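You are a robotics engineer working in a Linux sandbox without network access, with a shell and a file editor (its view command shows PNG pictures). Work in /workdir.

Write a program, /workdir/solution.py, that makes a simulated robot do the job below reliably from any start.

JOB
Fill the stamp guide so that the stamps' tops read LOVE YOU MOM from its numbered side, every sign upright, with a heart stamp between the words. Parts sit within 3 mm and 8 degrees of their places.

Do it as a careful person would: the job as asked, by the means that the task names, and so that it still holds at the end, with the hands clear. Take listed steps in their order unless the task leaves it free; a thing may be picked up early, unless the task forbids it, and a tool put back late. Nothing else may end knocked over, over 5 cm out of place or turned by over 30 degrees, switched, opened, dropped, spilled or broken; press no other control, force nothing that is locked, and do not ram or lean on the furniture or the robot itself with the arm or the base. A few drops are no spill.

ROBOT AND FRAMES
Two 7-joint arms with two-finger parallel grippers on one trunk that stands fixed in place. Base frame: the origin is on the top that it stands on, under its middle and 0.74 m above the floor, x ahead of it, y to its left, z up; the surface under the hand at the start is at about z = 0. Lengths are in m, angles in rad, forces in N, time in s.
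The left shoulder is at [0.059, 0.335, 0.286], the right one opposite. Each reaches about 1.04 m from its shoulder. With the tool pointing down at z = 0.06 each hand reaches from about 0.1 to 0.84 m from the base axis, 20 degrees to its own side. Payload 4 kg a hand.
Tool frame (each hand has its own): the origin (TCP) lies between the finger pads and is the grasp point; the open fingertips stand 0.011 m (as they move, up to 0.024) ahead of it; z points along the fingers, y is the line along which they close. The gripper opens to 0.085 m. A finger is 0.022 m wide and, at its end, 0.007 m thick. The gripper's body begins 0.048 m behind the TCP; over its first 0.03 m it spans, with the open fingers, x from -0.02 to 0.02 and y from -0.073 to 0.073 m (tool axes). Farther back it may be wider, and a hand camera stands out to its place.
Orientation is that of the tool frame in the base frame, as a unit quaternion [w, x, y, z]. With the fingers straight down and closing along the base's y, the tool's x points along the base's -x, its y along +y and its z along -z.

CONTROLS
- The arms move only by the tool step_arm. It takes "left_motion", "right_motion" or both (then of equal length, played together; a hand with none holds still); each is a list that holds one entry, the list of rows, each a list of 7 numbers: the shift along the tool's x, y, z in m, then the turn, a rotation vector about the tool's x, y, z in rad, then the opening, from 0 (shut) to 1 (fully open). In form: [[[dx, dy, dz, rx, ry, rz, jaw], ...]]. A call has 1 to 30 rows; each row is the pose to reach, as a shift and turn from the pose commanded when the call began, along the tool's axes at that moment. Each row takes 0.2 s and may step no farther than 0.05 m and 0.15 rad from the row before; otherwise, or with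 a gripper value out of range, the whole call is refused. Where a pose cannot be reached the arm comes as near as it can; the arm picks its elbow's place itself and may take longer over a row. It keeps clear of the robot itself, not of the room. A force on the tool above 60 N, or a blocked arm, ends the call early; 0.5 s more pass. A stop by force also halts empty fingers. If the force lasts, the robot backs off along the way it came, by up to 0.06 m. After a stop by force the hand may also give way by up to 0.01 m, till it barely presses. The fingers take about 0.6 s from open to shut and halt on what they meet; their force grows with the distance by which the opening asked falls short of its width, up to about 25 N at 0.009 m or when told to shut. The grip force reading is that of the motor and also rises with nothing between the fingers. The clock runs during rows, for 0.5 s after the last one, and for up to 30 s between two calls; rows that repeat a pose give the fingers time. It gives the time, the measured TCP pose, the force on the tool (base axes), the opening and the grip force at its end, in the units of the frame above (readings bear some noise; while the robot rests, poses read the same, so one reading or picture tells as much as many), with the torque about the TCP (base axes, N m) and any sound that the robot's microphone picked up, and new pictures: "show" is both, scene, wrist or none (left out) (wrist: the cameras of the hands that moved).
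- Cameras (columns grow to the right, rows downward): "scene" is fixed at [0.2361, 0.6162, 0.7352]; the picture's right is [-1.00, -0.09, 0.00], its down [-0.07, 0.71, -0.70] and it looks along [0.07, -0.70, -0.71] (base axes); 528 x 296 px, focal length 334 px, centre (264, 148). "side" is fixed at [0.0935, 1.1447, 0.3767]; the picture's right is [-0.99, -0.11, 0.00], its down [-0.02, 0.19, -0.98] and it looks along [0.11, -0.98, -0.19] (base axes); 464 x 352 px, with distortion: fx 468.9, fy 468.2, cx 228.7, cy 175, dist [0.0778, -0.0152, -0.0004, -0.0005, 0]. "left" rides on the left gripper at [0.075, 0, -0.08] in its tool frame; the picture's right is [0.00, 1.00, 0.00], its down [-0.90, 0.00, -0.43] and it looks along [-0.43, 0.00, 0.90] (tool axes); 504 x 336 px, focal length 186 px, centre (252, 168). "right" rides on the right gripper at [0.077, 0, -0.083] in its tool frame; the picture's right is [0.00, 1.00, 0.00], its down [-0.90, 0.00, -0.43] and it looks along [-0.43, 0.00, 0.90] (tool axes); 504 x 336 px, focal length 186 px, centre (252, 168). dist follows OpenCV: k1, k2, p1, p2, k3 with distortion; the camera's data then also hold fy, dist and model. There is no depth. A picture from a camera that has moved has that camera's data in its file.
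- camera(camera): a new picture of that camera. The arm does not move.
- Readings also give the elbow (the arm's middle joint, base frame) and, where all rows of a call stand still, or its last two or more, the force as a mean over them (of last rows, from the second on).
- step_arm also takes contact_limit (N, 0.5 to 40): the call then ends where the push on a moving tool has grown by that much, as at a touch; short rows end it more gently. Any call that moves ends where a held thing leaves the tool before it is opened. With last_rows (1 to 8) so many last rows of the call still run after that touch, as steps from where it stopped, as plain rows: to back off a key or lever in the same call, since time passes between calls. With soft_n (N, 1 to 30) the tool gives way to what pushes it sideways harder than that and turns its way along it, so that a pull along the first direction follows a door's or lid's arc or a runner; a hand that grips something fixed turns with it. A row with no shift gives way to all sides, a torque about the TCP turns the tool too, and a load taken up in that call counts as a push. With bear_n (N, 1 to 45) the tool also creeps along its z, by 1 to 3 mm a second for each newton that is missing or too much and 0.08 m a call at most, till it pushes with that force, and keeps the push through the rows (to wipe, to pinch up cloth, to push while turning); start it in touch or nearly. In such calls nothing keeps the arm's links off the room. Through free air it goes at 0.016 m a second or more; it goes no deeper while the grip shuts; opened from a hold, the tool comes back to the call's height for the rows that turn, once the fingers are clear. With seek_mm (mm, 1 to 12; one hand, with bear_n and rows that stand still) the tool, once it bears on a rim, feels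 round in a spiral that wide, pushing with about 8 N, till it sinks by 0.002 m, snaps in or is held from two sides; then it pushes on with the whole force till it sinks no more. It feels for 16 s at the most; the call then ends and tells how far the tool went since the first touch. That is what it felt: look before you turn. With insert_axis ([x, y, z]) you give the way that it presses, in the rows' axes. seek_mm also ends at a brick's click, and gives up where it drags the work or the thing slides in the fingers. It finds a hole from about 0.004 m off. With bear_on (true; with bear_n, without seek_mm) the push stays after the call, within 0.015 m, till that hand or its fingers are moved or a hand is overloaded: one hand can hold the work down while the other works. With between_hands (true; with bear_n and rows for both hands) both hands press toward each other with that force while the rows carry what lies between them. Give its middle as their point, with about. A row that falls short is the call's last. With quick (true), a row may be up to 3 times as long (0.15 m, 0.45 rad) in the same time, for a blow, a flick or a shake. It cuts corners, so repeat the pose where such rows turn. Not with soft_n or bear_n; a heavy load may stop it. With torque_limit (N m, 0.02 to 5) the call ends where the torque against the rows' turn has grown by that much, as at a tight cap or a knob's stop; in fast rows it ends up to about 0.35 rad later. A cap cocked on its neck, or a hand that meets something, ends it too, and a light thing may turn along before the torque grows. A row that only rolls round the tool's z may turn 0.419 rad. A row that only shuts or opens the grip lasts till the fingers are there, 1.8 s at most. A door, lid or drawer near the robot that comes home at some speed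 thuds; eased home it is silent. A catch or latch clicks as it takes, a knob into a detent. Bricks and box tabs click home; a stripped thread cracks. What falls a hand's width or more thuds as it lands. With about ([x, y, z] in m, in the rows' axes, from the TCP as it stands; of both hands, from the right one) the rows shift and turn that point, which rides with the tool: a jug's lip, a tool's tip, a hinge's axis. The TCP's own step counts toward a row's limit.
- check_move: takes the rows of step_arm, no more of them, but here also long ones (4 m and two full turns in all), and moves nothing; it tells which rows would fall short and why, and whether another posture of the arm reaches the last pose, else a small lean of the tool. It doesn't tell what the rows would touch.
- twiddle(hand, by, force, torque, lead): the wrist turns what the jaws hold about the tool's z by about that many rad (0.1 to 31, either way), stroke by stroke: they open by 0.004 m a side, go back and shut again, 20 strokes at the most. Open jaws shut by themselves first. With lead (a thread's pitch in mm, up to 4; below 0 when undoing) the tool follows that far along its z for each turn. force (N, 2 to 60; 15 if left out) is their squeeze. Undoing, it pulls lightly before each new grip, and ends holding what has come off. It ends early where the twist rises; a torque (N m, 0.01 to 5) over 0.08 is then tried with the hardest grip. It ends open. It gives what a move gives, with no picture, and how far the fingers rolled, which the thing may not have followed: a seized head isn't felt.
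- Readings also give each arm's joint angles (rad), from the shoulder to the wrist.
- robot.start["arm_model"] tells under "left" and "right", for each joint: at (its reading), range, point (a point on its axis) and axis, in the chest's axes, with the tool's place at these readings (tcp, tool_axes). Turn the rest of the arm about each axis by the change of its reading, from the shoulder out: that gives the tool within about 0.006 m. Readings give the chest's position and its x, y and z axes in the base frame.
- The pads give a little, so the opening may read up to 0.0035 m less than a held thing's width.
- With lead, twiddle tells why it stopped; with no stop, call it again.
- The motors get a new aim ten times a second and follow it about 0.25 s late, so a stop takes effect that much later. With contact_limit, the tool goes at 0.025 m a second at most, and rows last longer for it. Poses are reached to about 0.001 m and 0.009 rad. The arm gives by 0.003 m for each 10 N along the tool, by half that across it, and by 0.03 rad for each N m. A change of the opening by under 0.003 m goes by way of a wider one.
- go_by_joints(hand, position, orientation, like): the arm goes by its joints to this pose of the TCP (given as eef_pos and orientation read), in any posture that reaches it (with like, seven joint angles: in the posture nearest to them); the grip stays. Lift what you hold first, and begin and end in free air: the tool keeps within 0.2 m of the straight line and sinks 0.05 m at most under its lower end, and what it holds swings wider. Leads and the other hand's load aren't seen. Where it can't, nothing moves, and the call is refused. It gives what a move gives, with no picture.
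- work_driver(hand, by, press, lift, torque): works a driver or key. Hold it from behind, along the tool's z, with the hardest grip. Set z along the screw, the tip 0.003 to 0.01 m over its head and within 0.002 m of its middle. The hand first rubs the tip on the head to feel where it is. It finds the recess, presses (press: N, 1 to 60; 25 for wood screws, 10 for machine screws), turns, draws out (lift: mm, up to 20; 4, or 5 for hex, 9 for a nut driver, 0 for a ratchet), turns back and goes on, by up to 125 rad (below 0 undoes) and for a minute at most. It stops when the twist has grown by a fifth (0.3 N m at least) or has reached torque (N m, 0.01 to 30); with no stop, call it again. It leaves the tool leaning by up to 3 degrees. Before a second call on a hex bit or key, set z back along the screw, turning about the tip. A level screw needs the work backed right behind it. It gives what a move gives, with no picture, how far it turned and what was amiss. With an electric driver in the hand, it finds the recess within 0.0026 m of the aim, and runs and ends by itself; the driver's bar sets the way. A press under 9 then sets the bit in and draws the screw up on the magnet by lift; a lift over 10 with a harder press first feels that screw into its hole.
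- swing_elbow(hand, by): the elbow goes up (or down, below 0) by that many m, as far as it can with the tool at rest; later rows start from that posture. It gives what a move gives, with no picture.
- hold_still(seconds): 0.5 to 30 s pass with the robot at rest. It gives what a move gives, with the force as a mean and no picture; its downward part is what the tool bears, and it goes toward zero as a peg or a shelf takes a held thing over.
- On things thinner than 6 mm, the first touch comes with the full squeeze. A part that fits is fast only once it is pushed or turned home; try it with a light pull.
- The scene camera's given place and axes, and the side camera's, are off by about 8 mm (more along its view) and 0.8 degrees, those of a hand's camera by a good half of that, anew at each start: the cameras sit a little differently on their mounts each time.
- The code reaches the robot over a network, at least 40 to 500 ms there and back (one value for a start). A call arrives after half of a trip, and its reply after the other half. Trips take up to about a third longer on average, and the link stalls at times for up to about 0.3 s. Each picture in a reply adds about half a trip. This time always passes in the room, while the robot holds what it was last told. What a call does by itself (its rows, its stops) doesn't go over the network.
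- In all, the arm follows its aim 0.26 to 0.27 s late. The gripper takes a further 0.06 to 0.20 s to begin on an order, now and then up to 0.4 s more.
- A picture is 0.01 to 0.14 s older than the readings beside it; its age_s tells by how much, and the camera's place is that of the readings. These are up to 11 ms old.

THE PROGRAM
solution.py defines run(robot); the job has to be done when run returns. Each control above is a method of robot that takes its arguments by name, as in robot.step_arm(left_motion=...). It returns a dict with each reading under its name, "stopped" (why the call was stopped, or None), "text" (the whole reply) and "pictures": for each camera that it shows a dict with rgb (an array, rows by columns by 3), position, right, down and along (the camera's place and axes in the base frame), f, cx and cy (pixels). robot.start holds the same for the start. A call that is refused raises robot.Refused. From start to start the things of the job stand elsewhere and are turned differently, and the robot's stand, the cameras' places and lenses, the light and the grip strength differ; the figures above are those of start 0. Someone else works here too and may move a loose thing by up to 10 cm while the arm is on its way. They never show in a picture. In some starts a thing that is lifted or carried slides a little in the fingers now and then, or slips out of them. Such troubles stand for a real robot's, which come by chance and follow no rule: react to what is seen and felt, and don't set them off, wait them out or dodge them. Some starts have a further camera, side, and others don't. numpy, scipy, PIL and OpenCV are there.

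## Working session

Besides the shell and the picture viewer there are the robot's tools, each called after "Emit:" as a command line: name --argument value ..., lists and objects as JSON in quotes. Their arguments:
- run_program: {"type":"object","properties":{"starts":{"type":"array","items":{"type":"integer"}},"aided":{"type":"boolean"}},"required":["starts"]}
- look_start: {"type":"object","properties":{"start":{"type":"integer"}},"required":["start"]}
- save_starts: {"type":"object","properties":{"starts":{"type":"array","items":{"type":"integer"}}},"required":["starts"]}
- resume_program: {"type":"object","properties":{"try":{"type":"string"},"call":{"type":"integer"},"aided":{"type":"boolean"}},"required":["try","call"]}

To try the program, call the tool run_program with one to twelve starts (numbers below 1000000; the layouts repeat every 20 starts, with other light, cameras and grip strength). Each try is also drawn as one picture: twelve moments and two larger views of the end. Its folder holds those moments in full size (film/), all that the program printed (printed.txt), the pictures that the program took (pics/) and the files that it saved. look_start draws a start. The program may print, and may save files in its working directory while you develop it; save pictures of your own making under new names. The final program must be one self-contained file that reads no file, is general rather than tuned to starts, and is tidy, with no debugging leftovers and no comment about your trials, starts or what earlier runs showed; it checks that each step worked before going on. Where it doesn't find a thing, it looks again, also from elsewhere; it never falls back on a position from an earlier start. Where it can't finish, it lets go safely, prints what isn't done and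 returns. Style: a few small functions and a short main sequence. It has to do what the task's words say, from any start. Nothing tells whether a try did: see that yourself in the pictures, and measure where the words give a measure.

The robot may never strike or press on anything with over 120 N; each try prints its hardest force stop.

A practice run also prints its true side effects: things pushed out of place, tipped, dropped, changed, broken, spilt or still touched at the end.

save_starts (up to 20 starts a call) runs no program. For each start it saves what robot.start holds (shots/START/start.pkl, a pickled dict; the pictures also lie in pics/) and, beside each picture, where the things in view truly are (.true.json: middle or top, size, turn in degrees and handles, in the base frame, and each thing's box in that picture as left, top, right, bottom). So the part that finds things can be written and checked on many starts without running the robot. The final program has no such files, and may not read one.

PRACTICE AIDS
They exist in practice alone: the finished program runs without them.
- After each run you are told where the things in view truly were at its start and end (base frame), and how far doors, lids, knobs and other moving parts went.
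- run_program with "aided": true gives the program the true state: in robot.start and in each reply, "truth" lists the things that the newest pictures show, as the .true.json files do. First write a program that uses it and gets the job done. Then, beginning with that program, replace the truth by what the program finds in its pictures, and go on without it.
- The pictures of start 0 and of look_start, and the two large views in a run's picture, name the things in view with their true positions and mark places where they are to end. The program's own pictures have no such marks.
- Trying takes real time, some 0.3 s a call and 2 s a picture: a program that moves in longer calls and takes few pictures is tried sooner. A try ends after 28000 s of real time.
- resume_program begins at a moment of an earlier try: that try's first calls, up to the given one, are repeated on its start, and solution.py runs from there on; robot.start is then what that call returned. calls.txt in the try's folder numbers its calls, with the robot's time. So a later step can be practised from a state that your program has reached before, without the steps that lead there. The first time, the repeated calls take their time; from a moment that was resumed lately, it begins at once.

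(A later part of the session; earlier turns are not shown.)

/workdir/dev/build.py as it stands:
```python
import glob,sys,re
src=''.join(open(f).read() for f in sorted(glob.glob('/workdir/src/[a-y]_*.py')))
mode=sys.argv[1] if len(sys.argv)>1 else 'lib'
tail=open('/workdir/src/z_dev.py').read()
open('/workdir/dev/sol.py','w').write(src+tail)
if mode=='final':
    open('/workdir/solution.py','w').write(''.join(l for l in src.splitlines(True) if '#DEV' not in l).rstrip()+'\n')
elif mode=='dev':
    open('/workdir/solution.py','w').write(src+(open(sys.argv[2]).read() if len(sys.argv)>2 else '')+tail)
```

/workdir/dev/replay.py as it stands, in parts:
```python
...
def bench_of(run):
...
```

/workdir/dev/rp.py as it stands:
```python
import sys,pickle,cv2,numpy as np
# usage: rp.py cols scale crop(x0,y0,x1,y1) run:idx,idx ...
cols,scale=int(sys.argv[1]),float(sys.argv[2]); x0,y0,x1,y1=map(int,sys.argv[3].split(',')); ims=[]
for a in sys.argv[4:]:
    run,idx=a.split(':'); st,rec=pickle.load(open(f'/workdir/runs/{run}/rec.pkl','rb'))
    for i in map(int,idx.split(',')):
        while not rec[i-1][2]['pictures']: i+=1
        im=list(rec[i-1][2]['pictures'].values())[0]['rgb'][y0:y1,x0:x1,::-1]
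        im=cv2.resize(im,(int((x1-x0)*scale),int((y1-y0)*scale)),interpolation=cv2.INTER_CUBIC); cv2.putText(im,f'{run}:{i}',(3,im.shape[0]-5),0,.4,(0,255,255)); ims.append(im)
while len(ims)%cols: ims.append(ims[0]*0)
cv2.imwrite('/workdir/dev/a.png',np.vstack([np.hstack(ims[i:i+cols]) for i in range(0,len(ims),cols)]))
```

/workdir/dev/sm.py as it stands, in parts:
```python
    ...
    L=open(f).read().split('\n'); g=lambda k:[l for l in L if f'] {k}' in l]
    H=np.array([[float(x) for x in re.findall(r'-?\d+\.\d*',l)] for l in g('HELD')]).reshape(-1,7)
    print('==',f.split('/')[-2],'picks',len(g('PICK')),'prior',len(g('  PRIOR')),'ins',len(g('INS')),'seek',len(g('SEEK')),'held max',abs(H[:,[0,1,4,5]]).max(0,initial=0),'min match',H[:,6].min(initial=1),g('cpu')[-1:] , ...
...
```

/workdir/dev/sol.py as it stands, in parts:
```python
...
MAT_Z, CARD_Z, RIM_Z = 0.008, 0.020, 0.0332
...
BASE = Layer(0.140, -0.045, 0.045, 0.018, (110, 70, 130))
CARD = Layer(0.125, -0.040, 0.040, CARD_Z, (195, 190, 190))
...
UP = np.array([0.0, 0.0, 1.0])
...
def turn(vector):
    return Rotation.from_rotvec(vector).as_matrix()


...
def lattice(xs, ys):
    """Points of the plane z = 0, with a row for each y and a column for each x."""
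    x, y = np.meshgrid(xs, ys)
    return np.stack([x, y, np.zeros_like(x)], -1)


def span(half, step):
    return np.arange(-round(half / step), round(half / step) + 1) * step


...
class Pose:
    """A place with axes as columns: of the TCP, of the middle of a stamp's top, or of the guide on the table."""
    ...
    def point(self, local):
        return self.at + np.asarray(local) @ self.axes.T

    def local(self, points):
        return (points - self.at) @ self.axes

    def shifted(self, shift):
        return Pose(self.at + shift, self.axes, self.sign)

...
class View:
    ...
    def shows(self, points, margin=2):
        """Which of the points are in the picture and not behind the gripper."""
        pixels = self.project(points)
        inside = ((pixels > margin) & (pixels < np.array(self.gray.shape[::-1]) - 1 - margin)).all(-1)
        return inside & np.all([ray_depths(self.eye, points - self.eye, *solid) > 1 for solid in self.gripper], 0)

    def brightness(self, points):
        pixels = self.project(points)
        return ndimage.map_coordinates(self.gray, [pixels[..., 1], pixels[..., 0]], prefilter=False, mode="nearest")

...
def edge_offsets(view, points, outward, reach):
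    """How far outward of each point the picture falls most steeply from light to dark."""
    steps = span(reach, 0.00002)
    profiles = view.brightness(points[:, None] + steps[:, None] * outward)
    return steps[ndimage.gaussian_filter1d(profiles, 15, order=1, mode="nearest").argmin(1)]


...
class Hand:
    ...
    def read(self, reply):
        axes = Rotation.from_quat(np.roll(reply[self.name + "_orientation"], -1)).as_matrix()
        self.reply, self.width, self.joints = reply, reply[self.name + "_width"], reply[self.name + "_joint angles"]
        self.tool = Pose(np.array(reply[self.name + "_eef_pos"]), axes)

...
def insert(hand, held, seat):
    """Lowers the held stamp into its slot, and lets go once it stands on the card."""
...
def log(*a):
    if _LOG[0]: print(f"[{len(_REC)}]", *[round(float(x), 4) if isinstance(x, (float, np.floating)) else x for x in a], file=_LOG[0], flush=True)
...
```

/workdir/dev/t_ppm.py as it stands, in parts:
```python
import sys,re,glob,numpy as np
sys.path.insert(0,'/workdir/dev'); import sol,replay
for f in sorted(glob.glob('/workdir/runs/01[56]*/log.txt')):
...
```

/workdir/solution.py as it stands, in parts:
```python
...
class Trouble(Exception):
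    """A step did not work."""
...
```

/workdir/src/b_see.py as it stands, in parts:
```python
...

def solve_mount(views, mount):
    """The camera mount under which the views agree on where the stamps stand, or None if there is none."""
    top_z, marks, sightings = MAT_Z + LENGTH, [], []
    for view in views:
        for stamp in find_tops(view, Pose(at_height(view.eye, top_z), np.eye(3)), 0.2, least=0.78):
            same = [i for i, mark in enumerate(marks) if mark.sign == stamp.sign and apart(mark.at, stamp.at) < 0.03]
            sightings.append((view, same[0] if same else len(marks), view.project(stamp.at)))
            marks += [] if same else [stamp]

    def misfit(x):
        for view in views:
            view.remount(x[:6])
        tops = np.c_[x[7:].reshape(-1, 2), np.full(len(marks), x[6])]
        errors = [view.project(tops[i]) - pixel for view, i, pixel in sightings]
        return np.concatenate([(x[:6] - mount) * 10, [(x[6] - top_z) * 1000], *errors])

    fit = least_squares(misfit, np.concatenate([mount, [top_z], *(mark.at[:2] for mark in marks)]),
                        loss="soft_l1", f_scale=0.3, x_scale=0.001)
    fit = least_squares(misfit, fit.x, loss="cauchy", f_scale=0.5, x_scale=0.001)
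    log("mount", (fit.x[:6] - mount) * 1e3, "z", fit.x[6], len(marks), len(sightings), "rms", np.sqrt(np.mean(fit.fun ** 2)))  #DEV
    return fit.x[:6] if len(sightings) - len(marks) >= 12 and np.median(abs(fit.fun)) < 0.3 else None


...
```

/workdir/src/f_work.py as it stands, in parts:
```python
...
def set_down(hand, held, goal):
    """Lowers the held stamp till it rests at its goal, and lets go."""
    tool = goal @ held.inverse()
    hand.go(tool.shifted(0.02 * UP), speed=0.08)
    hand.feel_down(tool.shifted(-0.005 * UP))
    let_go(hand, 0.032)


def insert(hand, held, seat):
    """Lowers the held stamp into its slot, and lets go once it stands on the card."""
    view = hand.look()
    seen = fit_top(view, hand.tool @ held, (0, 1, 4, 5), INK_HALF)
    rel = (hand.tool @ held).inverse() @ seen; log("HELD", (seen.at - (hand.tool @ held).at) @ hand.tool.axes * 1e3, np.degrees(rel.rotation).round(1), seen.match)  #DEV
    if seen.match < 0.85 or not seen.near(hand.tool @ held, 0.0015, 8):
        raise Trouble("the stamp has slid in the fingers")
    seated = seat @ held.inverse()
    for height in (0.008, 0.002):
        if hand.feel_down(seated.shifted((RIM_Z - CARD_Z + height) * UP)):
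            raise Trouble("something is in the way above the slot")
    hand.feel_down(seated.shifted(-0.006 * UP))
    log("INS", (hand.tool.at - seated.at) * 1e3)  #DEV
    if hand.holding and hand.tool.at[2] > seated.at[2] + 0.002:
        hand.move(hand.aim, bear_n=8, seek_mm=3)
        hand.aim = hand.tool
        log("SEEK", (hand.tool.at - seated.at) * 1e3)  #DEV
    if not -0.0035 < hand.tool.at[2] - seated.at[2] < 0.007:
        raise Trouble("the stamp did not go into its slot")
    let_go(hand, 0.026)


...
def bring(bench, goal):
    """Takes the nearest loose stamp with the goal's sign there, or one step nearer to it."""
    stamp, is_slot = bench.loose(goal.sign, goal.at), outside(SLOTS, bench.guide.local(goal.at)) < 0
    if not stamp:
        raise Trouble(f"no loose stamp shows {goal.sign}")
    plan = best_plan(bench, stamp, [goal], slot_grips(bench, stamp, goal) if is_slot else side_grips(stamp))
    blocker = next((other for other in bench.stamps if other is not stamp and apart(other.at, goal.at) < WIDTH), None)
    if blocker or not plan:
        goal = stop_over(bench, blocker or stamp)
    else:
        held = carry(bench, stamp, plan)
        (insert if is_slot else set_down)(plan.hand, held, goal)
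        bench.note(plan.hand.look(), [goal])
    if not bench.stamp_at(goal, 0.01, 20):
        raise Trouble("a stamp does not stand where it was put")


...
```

```bash
cd /workdir && export OMP_NUM_THREADS=1 OPENBLAS_NUM_THREADS=1; cat > dev/t_inplace.py <<'E'
import sys,re,glob,numpy as np
sys.path.insert(0,'/workdir/dev'); import sol,replay
from sol import *
def off(view,guide):
    out=[]
    for way in (-1,1):
        edge=guide.point(lattice(span(0.12,0.005),[way*CARD.high])[0]+CARD.z*UP); edge=edge[view.shows(edge)]
        o=edge_offsets(view,edge,way*guide.axes[:,1],0.008); out+=[len(o),np.median(o)*1e3,np.median(abs(o))*1e3]
    return out
for f in sorted(glob.glob('/workdir/runs/01[567]*/log.txt')):
    run=f.split('/')[-2]; b=replay.bench_of(run); L=open(f).read().split('\n'); out=[]
    for l in L:
        if '] guide' in l:
            x=[float(v) for v in re.findall(r'-?\d+\.\d*',l)]; b.guide=sol.Pose(np.array(x[:3]),sol.turn(np.radians(x[3])*sol.UP))
        m=re.match(r'\[(\d+)\] HELD',l)
        if m: out.append(off(b.view(int(m[1])),b.guide))
    o=np.array(out); print(run,'n',o[:,0].min(),o[:,3].min()); print('   low ',o[:,1].round(1)); print('   high',o[:,4].round(1))
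E
python3 dev/t_inplace.py
```

```text
015_start40 n 8.0 8.0
   low  [0.5 0.6 0.4 0.5 0.3 0.5 0.5 0.4 0.3 0.3 0.6 0.3]
   high [-0.5 -0.4 -0.3 -0.4 -0.2 -0.4 -0.4 -0.4 -0.3 -0.2 -0.5 -0.2]
015_start41 n 8.0 8.0
   low  [1.1 0.6 0.6 0.2 0.7 0.3 0.3 0.1 0.5 0.1 0.6 0.2]
   high [-0.7 -0.2 -0.2 -0.1 -0.3 -0.4 -0.4 -0.3 -0.2 -0.3 -0.2  0.1]
015_start42 n 13.0 12.0
   low  [ 0.2  0.   0.1  0.2 -0.   0.3  0.3  0.1 -0.1  0.1 -0.1  0.1]
   high [-0.4  0.  -0.3  0.1 -0.1 -0.1  0.   0.1  0.   0.2  0.  -0.1]
015_start43 n 7.0 7.0
   low  [0.1 0.3 0.3 0.3 0.1 0.2 0.2 0.  0.3 0.1 0.2 0.4]
   high [ 0.1 -0.2 -0.2 -0.5 -0.  -0.4 -0.4 -0.3 -0.  -0.4 -0.  -0.3]
015_start6 n 8.0 8.0
   low  [0.7 0.4 0.9 0.5 0.6 0.5 0.5 0.3 0.2 0.4 0.2 0.2 0.3]
   high [-0.3 -0.1 -0.5 -0.4 -0.4 -0.3 -0.4 -0.3 -0.1 -0.1  0.1 -0.  -0. ]
016_start44 n 7.0 7.0
   low  [ 0.7  0.9  0.9  0.6  0.5  0.6  0.5  0.4 -0.1  0.5  0.2  0.5  0.7]
   high [-0.2 -0.3 -0.4 -0.6  0.  -0.6 -0.5 -0.3  0.1  0.2 -0.2  0.1  0.1]
016_start45 n 8.0 7.0
   low  [0.5 0.6 0.4 0.4 0.4 0.6 0.5 0.6 0.4 0.3 0.6 0.6]
   high [-0.3 -0.2 -0.2 -0.1 -0.2 -0.4 -0.2 -0.4 -0.2 -0.1 -0.3 -0.4]
016_start46 n 8.0 8.0
   low  [0.1 0.3 0.3 0.  0.2 0.2 0.2 0.3 0.4 0.4 0.3 4. ]
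   high [ 0.2  0.   0.1  0.1  0.1  0.   0.  -0.1 -0.1  0.   0.2 -0.3]
016_start47 n 7.0 7.0
   low  [0.9 0.8 0.7 0.2 0.6 0.8 0.7 0.4 0.4 0.6 0.1 0.2]
   high [-0.7 -0.5 -0.5 -0.1 -0.2 -0.6 -0.5 -0.2 -0.  -0.3  0.1  0.2]
016_start48 n 7.0 7.0
   low  [0.2 0.2 0.2 0.3 0.2 0.4 0.3 0.5 0.4 0.4 0.3 0.3 0.4]
   high [-0.  -0.1 -0.2  0.2 -0.1  0.   0.1  0.   0.1 -0.3  0.2 -0.2 -0.4]
016_start49 n 8.0 8.0
   low  [ 0.3  0.4  0.2  0.4  0.3  0.3  0.5  0.4 -0.   0.2 -0.2 -0.1]
   high [-0.5 -0.4 -0.4 -0.1 -0.4 -0.  -0.3 -0.2 -0.2  0.1  0.  -0. ]
017_start61 n 9.0 9.0
   low  [1.  0.7 0.8 0.5 0.8 0.7 0.6 0.8 0.6 0.5 0.8 0.4 0.5 0.4]
   high [-0.9 -0.5 -0.4 -0.3 -0.8 -0.5 -0.5 -0.6 -0.5 -0.3 -0.8 -0.2 -0.3  0. ]
017_start62 n 12.0 12.0
   low  [-0.1  0.1 -1.8 -0.   0.3  0.2  0.1  0.8  0.6  0.8  0.9  0.9]
   high [ 0.3  0.2  2.1  0.7  0.   0.4  0.4 -0.3 -0.3 -0.2 -0.6 -0.6]
017_start63 n 8.0 8.0
   low  [0.4 0.4 0.4 0.3 0.8 0.1 0.5 0.6 0.5 1.  0.8 1. ]
   high [-0.3 -0.3 -0.1 -0.  -0.6  0.  -0.2 -0.4 -0.3 -0.7 -0.7 -0.8]
```

```bash
cd /workdir && export OMP_NUM_THREADS=1 OPENBLAS_NUM_THREADS=1; i=$(grep HELD runs/016_start46/log.txt | tail -1 | sed 's/\[\([0-9]*\)\].*/\1/'); j=$(grep HELD runs/016_start47/log.txt | head -1 | sed 's/\[\([0-9]*\)\].*/\1/'); python3 dev/rp.py 2 1.3 0,0,504,336 016_start46:$i 016_start47:$j
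```

```text
(no output)
```

View /workdir/dev/a.png

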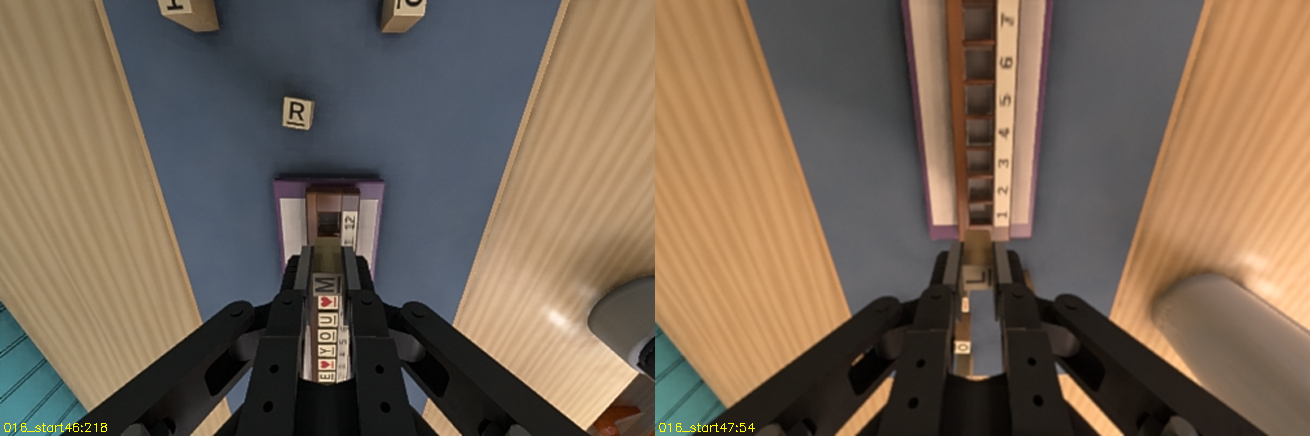

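```bash
cd /workdir && export OMP_NUM_THREADS=1 OPENBLAS_NUM_THREADS=1; cat > /tmp/t.py <<'E'
import sys,numpy as np
sys.path.insert(0,'/workdir/dev'); import sol,replay
from sol import *
b=replay.bench_of('016_start46'); view=b.view(218); guide=b.guide
for way in (-1,1):
    edge=guide.point(lattice(span(0.12,0.005),[way*CARD.high])[0]+CARD.z*UP); edge=edge[view.shows(edge)]
    print(guide.local(edge)[:,0],edge_offsets(view,edge,way*guide.axes[:,1],0.008)*1e3)
    print(view.brightness(edge[:,None]+span(0.008,0.001)[:,None]*way*guide.axes[:,1]).round())
E
python3 /tmp/t.py
```

```text
[0.085 0.09  0.095 0.1   0.105 0.11  0.115 0.12 ] [4.04 4.2  4.18 4.04 4.02 3.9  0.78 0.58]
[[144. 146. 148. 150. 152. 154. 156. 156. 149. 136. 126. 116.  99.  82.  73.  72.  73.]
 [144. 147. 150. 153. 154. 154. 156. 158. 153. 139. 125. 114.  99.  82.  72.  70.  72.]
 [145. 148. 151. 153. 153. 154. 156. 157. 150. 135. 126. 119. 101.  80.  69.  69.  71.]
 [141. 145. 148. 150. 152. 153. 155. 156. 150. 138. 128. 116.  97.  78.  69.  69.  72.]
 [144. 148. 150. 152. 153. 154. 156. 158. 152. 136. 126. 117.  98.  78.  69.  70.  73.]
 [146. 149. 151. 152. 153. 155. 157. 157. 148. 134. 122. 111.  92.  75.  67.  67.  70.]
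 [144. 147. 150. 152. 153. 155. 157. 158. 152. 133. 118. 109.  94.  76.  67.  67.  70.]
 [146. 149. 152. 154. 156. 157. 160. 161. 151. 130. 114. 103.  88.  74.  67.  68.  71.]]
[0.085 0.09  0.095 0.1   0.105 0.11  0.115 0.12 ] [-0.26 -0.46 -0.3  -0.3  -0.5  -0.26 -0.32 -0.48]
[[154. 156. 158. 160. 162. 165. 163. 146. 112.  85.  74.  70.  68.  68.  69.  71.  73.]
 [157. 160. 162. 164. 166. 170. 169. 148. 112.  86.  76.  71.  68.  67.  69.  71.  73.]
 [157. 160. 162. 164. 166. 169. 168. 148. 115.  88.  76.  71.  68.  68.  69.  71.  73.]
 [156. 160. 163. 165. 167. 170. 167. 148. 113.  86.  75.  70.  67.  68.  70.  72.  74.]
 [154. 158. 162. 165. 167. 170. 167. 146. 109.  84.  74.  69.  67.  67.  69.  71.  73.]
 [154. 158. 162. 164. 167. 169. 165. 145. 113.  86.  74.  69.  66.  66.  69.  71.  73.]
 [157. 161. 164. 165. 167. 169. 167. 148. 112.  85.  76.  71.  66.  65.  66.  68.  71.]
 [157. 160. 162. 163. 164. 166. 164. 144. 108.  83.  75.  70.  66.  65.  65.  68.  71.]]
```

```bash
cd /workdir && export OMP_NUM_THREADS=1 OPENBLAS_NUM_THREADS=1; cat > dev/t_inplace.py <<'E'
import sys,re,glob,numpy as np
sys.path.insert(0,'/workdir/dev'); import sol,replay
from sol import *
def ratio(view,guide):
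    card, mat = (guide.point(lattice(span(0.12, 0.005), [-y, y]) + CARD_Z * UP) for y in (CARD.high - 0.003, BASE.high + 0.002))
    shown = (view.shows(card) & view.shows(mat)).all(0)
    return np.median((view.brightness(card)/view.brightness(mat))[:,shown],1).min(), shown.sum()
rng=np.random.default_rng(0); neg=[]
for f in sorted(glob.glob('/workdir/runs/01[34567]*/log.txt')):
    run=f.split('/')[-2]; b=replay.bench_of(run); L=open(f).read().split('\n'); out=[]
    for l in L:
        if '] guide' in l:
            x=[float(v) for v in re.findall(r'-?\d+\.\d*',l)]; b.guide=sol.Pose(np.array(x[:3]),sol.turn(np.radians(x[3])*sol.UP))
        m=re.match(r'\[(\d+)\] HELD',l)
        if m:
            v=b.view(int(m[1])); out.append(ratio(v,b.guide))
            for k in range(5):
                a=rng.uniform(0,6.3); d=rng.uniform(.01,.1); neg.append(ratio(v,b.guide.shifted([d*np.cos(a),d*np.sin(a),0]))[0])
    o=np.array(out); print(run,'n',o[:,1].min(),o[:,0].round(1))
print(np.mean(np.array(neg)>1.3))
E
python3 dev/t_inplace.py 2>&1 | grep -v -i -e warn -e "ret ="
```

```text
Traceback (most recent call last):
  File "/workdir/dev/t_inplace.py", line 19, in <module>
    o=np.array(out); print(run,'n',o[:,1].min(),o[:,0].round(1))
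                                   ~^^^^^
IndexError: too many indices for array: array is 1-dimensional, but 2 were indexed
```

```bash
cd /workdir && export OMP_NUM_THREADS=1 OPENBLAS_NUM_THREADS=1; sed -i 's/01\[34567\]/01[4567]/' dev/t_inplace.py; python3 dev/t_inplace.py 2>&1 | grep -v -i -e warn -e "ret ="
```

```text
  return _methods._mean(a, axis=axis, dtype=dtype,
014_start22 n 12.0 [2.3 2.3 2.3 2.3 2.3 2.3 2.2 2.3 2.4 2.2 2.3 2.3]
014_start24 n 7.0 [2.3 2.2 2.3 2.2 2.2 2.3 2.4 2.3 2.3 2.3 2.2]
014_start25 n 8.0 [2.2 2.2 2.2 2.  2.3 2.4 2.1 2.2 2.2 2.4 2.3 2.4 2.4]
015_start40 n 8.0 [2.4 2.4 2.3 2.3 2.3 2.2 2.2 2.1 2.3 2.2 2.3 2.3]
015_start41 n 8.0 [2.4 2.3 2.4 2.3 2.4 2.3 2.3 2.3 2.4 2.3 2.4 2.3]
015_start42 n 12.0 [2.4 2.3 2.3 2.3 2.4 2.3 2.3 2.3 2.4 2.3 2.4 2.3]
015_start43 n 7.0 [2.4 2.4 2.5 2.3 2.4 2.3 2.3 2.2 2.5 2.3 2.4 2.4]
015_start6 n 8.0 [2.3 2.3 2.3 2.3 2.3 2.3 2.2 2.1 2.2 2.3 2.2 2.4 2.4]
016_start44 n 7.0 [2.4 2.4 2.4 2.3 2.4 2.3 2.3 2.3 2.3 2.4 2.4 2.3 2.3]
016_start45 n 7.0 [2.3 2.3 2.3 2.  2.3 2.1 2.1 2.1 2.3 2.2 2.4 2.2]
016_start46 n 8.0 [2.2 2.2 2.2 2.2 2.2 2.2 2.2 2.2 2.3 2.2 2.2 2.2]
016_start47 n 7.0 [2.3 2.3 2.3 2.2 2.3 2.3 2.2 2.2 2.3 2.2 2.3 2.3]
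016_start48 n 7.0 [2.4 2.4 2.4 2.3 2.3 2.3 2.3 2.3 2.3 2.3 2.2 2.3 2.3]
016_start49 n 8.0 [2.4 2.3 2.4 2.3 2.4 2.3 2.3 2.4 2.4 2.3 2.4 2.3]
017_start61 n 9.0 [2.4 2.4 2.2 2.4 2.3 2.4 2.3 2.3 2.3 2.4 2.3 2.4 2.3 2.3]
017_start62 n 12.0 [2.4 2.4 2.2 2.2 2.4 2.3 2.3 2.3 2.4 2.3 2.5 2.4]
017_start63 n 8.0 [2.4 2.4 2.5 2.3 2.4 2.3 2.3 2.3 2.5 2.3 2.4 2.4]
0.044976076555023926
```

```bash
cd /workdir && export OMP_NUM_THREADS=1 OPENBLAS_NUM_THREADS=1; cat > /tmp/e.py <<'E'
import sys; sys.path.insert(0,'/workdir/dev'); from ed import sub
sub('b_see.py','''def solve_mount(views, mount):
''','''def guide_in_place(view, guide):
    """Whether the light card and the dark mat are seen where they should be along both sides of the guide."""
    card, mat = (guide.point(lattice(span(0.12, 0.005), [-y, y]) + CARD_Z * UP)
                 for y in (CARD.high - 0.003, BASE.high + 0.002))
    shown = view.shows(card) & view.shows(mat)
    agreeing = shown & (view.brightness(card) > 1.4 * view.brightness(mat))
    return (2 * agreeing.sum(1) >= shown.sum(1)).all()


def solve_mount(views, mount):
''')
sub('f_work.py','def insert(hand, held, seat):','def insert(hand, held, seat, guide):')
sub('f_work.py','''        raise Trouble("the stamp has slid in the fingers")
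''','''        raise Trouble("the stamp has slid in the fingers")
    if not guide_in_place(view, guide):
        raise Trouble("the guide is no longer where it was")
''')
sub('f_work.py','''        (insert if is_slot else set_down)(plan.hand, held, goal)
''','''        if is_slot:
            insert(plan.hand, held, goal, bench.guide)
        else:
            set_down(plan.hand, held, goal)
''')
E
python3 /tmp/e.py; python3 dev/build.py final; python3 dev/lint.py; grep -n -e "log(" -e "open(" -e DEV -e pickle solution.py; python3 -c "import solution"
```

```text
unused set()
unread attrs {'pose_at'}
long [] lines 1111
460:        red, green, blue = np.log(view.rgb + 4).transpose(2, 0, 1)
469:    odds = np.log(ndimage.gaussian_filter(counts, (0, 1, 1, 1.5)) / (counts.sum((1, 2, 3), keepdims=True) + 1) + 1e-5)
524:    red, green, _ = np.log(np.hstack([view.colours(rim[None]) for view in views]) + 4).T
```

Emit:
run_program --starts '[60,64]'

```text
start 60: the program ran to its end; ended at 787 s after 287 calls; force stops 0; side effects: none; picture: runs/018_start60/film.png
truly, at the start (base frame, m): letter stamp middle [0.38, 0.177, 0.027], turned 90.0 degrees; letter stamp middle [0.26, -0.203, 0.027], turned -87.0 degrees; letter stamp middle [0.38, 0.287, 0.027], turned 83.0 degrees; letter stamp middle [0.38, -0.203, 0.027], turned -84.0 degrees; heart stamp middle [0.32, 0.177, 0.027], turned -90.0 degrees; letter stamp middle [0.38, -0.313, 0.027], turned -174.0 degrees; letter stamp middle [0.246, 0.29, 0.027], turned 100.0 degrees; letter stamp middle [0.26, -0.313, 0.027], turned -6.0 degrees; heart stamp middle [0.38, 0.232, 0.027], turned -90.0 degrees; letter stamp middle [0.32, -0.258, 0.027], turned -3.0 degrees; letter stamp middle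 [0.32, 0.232, 0.027], turned 85.0 degrees; letter stamp middle [0.26, 0.177, 0.027], turned 6.0 degrees; letter t stamp middle [0.38, -0.258, 0.027], turned 3.0 degrees; letter n stamp middle [0.32, 0.287, 0.027], turned -82.0 degrees; letter r stamp middle [0.32, -0.203, 0.027], turned 172.0 degrees; letter a stamp middle [0.26, 0.232, 0.027], turned 83.0 degrees
truly, at the end (base frame, m): letter stamp middle [0.3, 0.097, 0.039], turned -90.0 degrees; letter stamp middle [0.3, -0.022, 0.039], turned -90.0 degrees; letter stamp middle [0.3, 0.057, 0.039], turned -90.0 degrees; letter stamp middle [0.299, 0.037, 0.039], turned -90.0 degrees; heart stamp middle [0.3, 0.017, 0.039], turned -91.0 degrees; letter stamp middle [0.3, -0.003, 0.039], turned -90.0 degrees; letter stamp middle [0.3, -0.102, 0.039], turned -90.0 degrees; letter stamp middle [0.3, -0.042, 0.039], turned -90.0 degrees; heart stamp middle [0.3, -0.062, 0.039], turned -90.0 degrees; letter stamp middle [0.3, -0.083, 0.039], turned -90.0 degrees; letter stamp middle [0.3, 0.077, 0.039], turned -91.0 degrees; letter stamp middle [0.3, -0.123, 0.039], turned -90.0 degrees; letter s stamp middle [0.32, -0.313, 0.027], turned -97.0 degrees; letter t stamp middle [0.38, -0.258, 0.027], turned 3.0 degrees; letter n stamp middle [0.32, 0.287, 0.027], turned -82.0 degrees; pink t-shirt middle [0.276, 0.526, 0.032], its own corners (two of the hem, then the upper outer ends) [[0.191, 0.512, 0.002], [0.268, 0.53, 0.001], [0.324, 0.428, 0.001], [0.219, 0.6, 0.001]], the middle of its top edge [0.366, 0.499, 0.002], 20% lying open

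start 64: the program ran to its end; ended at 630 s after 243 calls; force stops 0; side effects: none; picture: runs/018_start64/film.png
truly, at the start (base frame, m): letter stamp middle [0.43, 0.177, 0.027], turned 90.0 degrees; letter stamp middle [0.311, -0.185, 0.027], turned -90.0 degrees; letter stamp middle [0.43, 0.287, 0.027], turned 83.0 degrees; letter stamp middle [0.43, -0.203, 0.027], turned -84.0 degrees; heart stamp middle [0.37, 0.177, 0.027], turned -90.0 degrees; letter stamp middle [0.43, -0.313, 0.027], turned -174.0 degrees; letter stamp middle [0.31, 0.287, 0.027], turned 100.0 degrees; letter stamp middle [0.31, -0.313, 0.027], turned -6.0 degrees; heart stamp middle [0.412, 0.251, 0.027], turned -100.0 degrees; letter stamp middle [0.37, -0.258, 0.027], turned -3.0 degrees; letter stamp middle [0.372, 0.244, 0.027], turned -47.0 degrees; letter stamp middle [0.31, 0.177, 0.027], turned 6.0 degrees; letter r stamp middle [0.37, -0.203, 0.027], turned 172.0 degrees; letter t stamp middle [0.43, -0.258, 0.027], turned 3.0 degrees; letter n stamp middle [0.37, 0.287, 0.027], turned -82.0 degrees; letter a stamp middle [0.31, 0.232, 0.027], turned 83.0 degrees
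truly, at the end (base frame, m): letter stamp middle [0.35, 0.098, 0.039], turned -90.0 degrees; letter stamp middle [0.35, -0.023, 0.039], turned -89.0 degrees; letter stamp middle [0.35, 0.057, 0.039], turned -90.0 degrees; letter stamp middle [0.35, 0.037, 0.039], turned -90.0 degrees; heart stamp middle [0.35, 0.017, 0.039], turned -90.0 degrees; letter stamp middle [0.35, -0.003, 0.039], turned -90.0 degrees; letter stamp middle [0.35, -0.102, 0.039], turned -90.0 degrees; letter stamp middle [0.35, -0.043, 0.039], turned -90.0 degrees; heart stamp middle [0.35, -0.062, 0.039], turned -90.0 degrees; letter stamp middle [0.35, -0.083, 0.039], turned -90.0 degrees; letter stamp middle [0.35, 0.077, 0.039], turned -90.0 degrees; letter stamp middle [0.35, -0.123, 0.039], turned -90.0 degrees; letter s stamp middle [0.37, -0.313, 0.027], turned -97.0 degrees; letter n stamp middle [0.37, 0.287, 0.027], turned -82.0 degrees; letter t stamp middle [0.43, -0.258, 0.027], turned 3.0 degrees; pink t-shirt middle [0.326, 0.527, 0.032], its own corners (two of the hem, then the upper outer ends) [[0.24, 0.512, 0.002], [0.318, 0.531, 0.001], [0.374, 0.428, 0.001], [0.269, 0.6, 0.001]], the middle of its top edge [0.415, 0.499, 0.002], 20% lying open
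```

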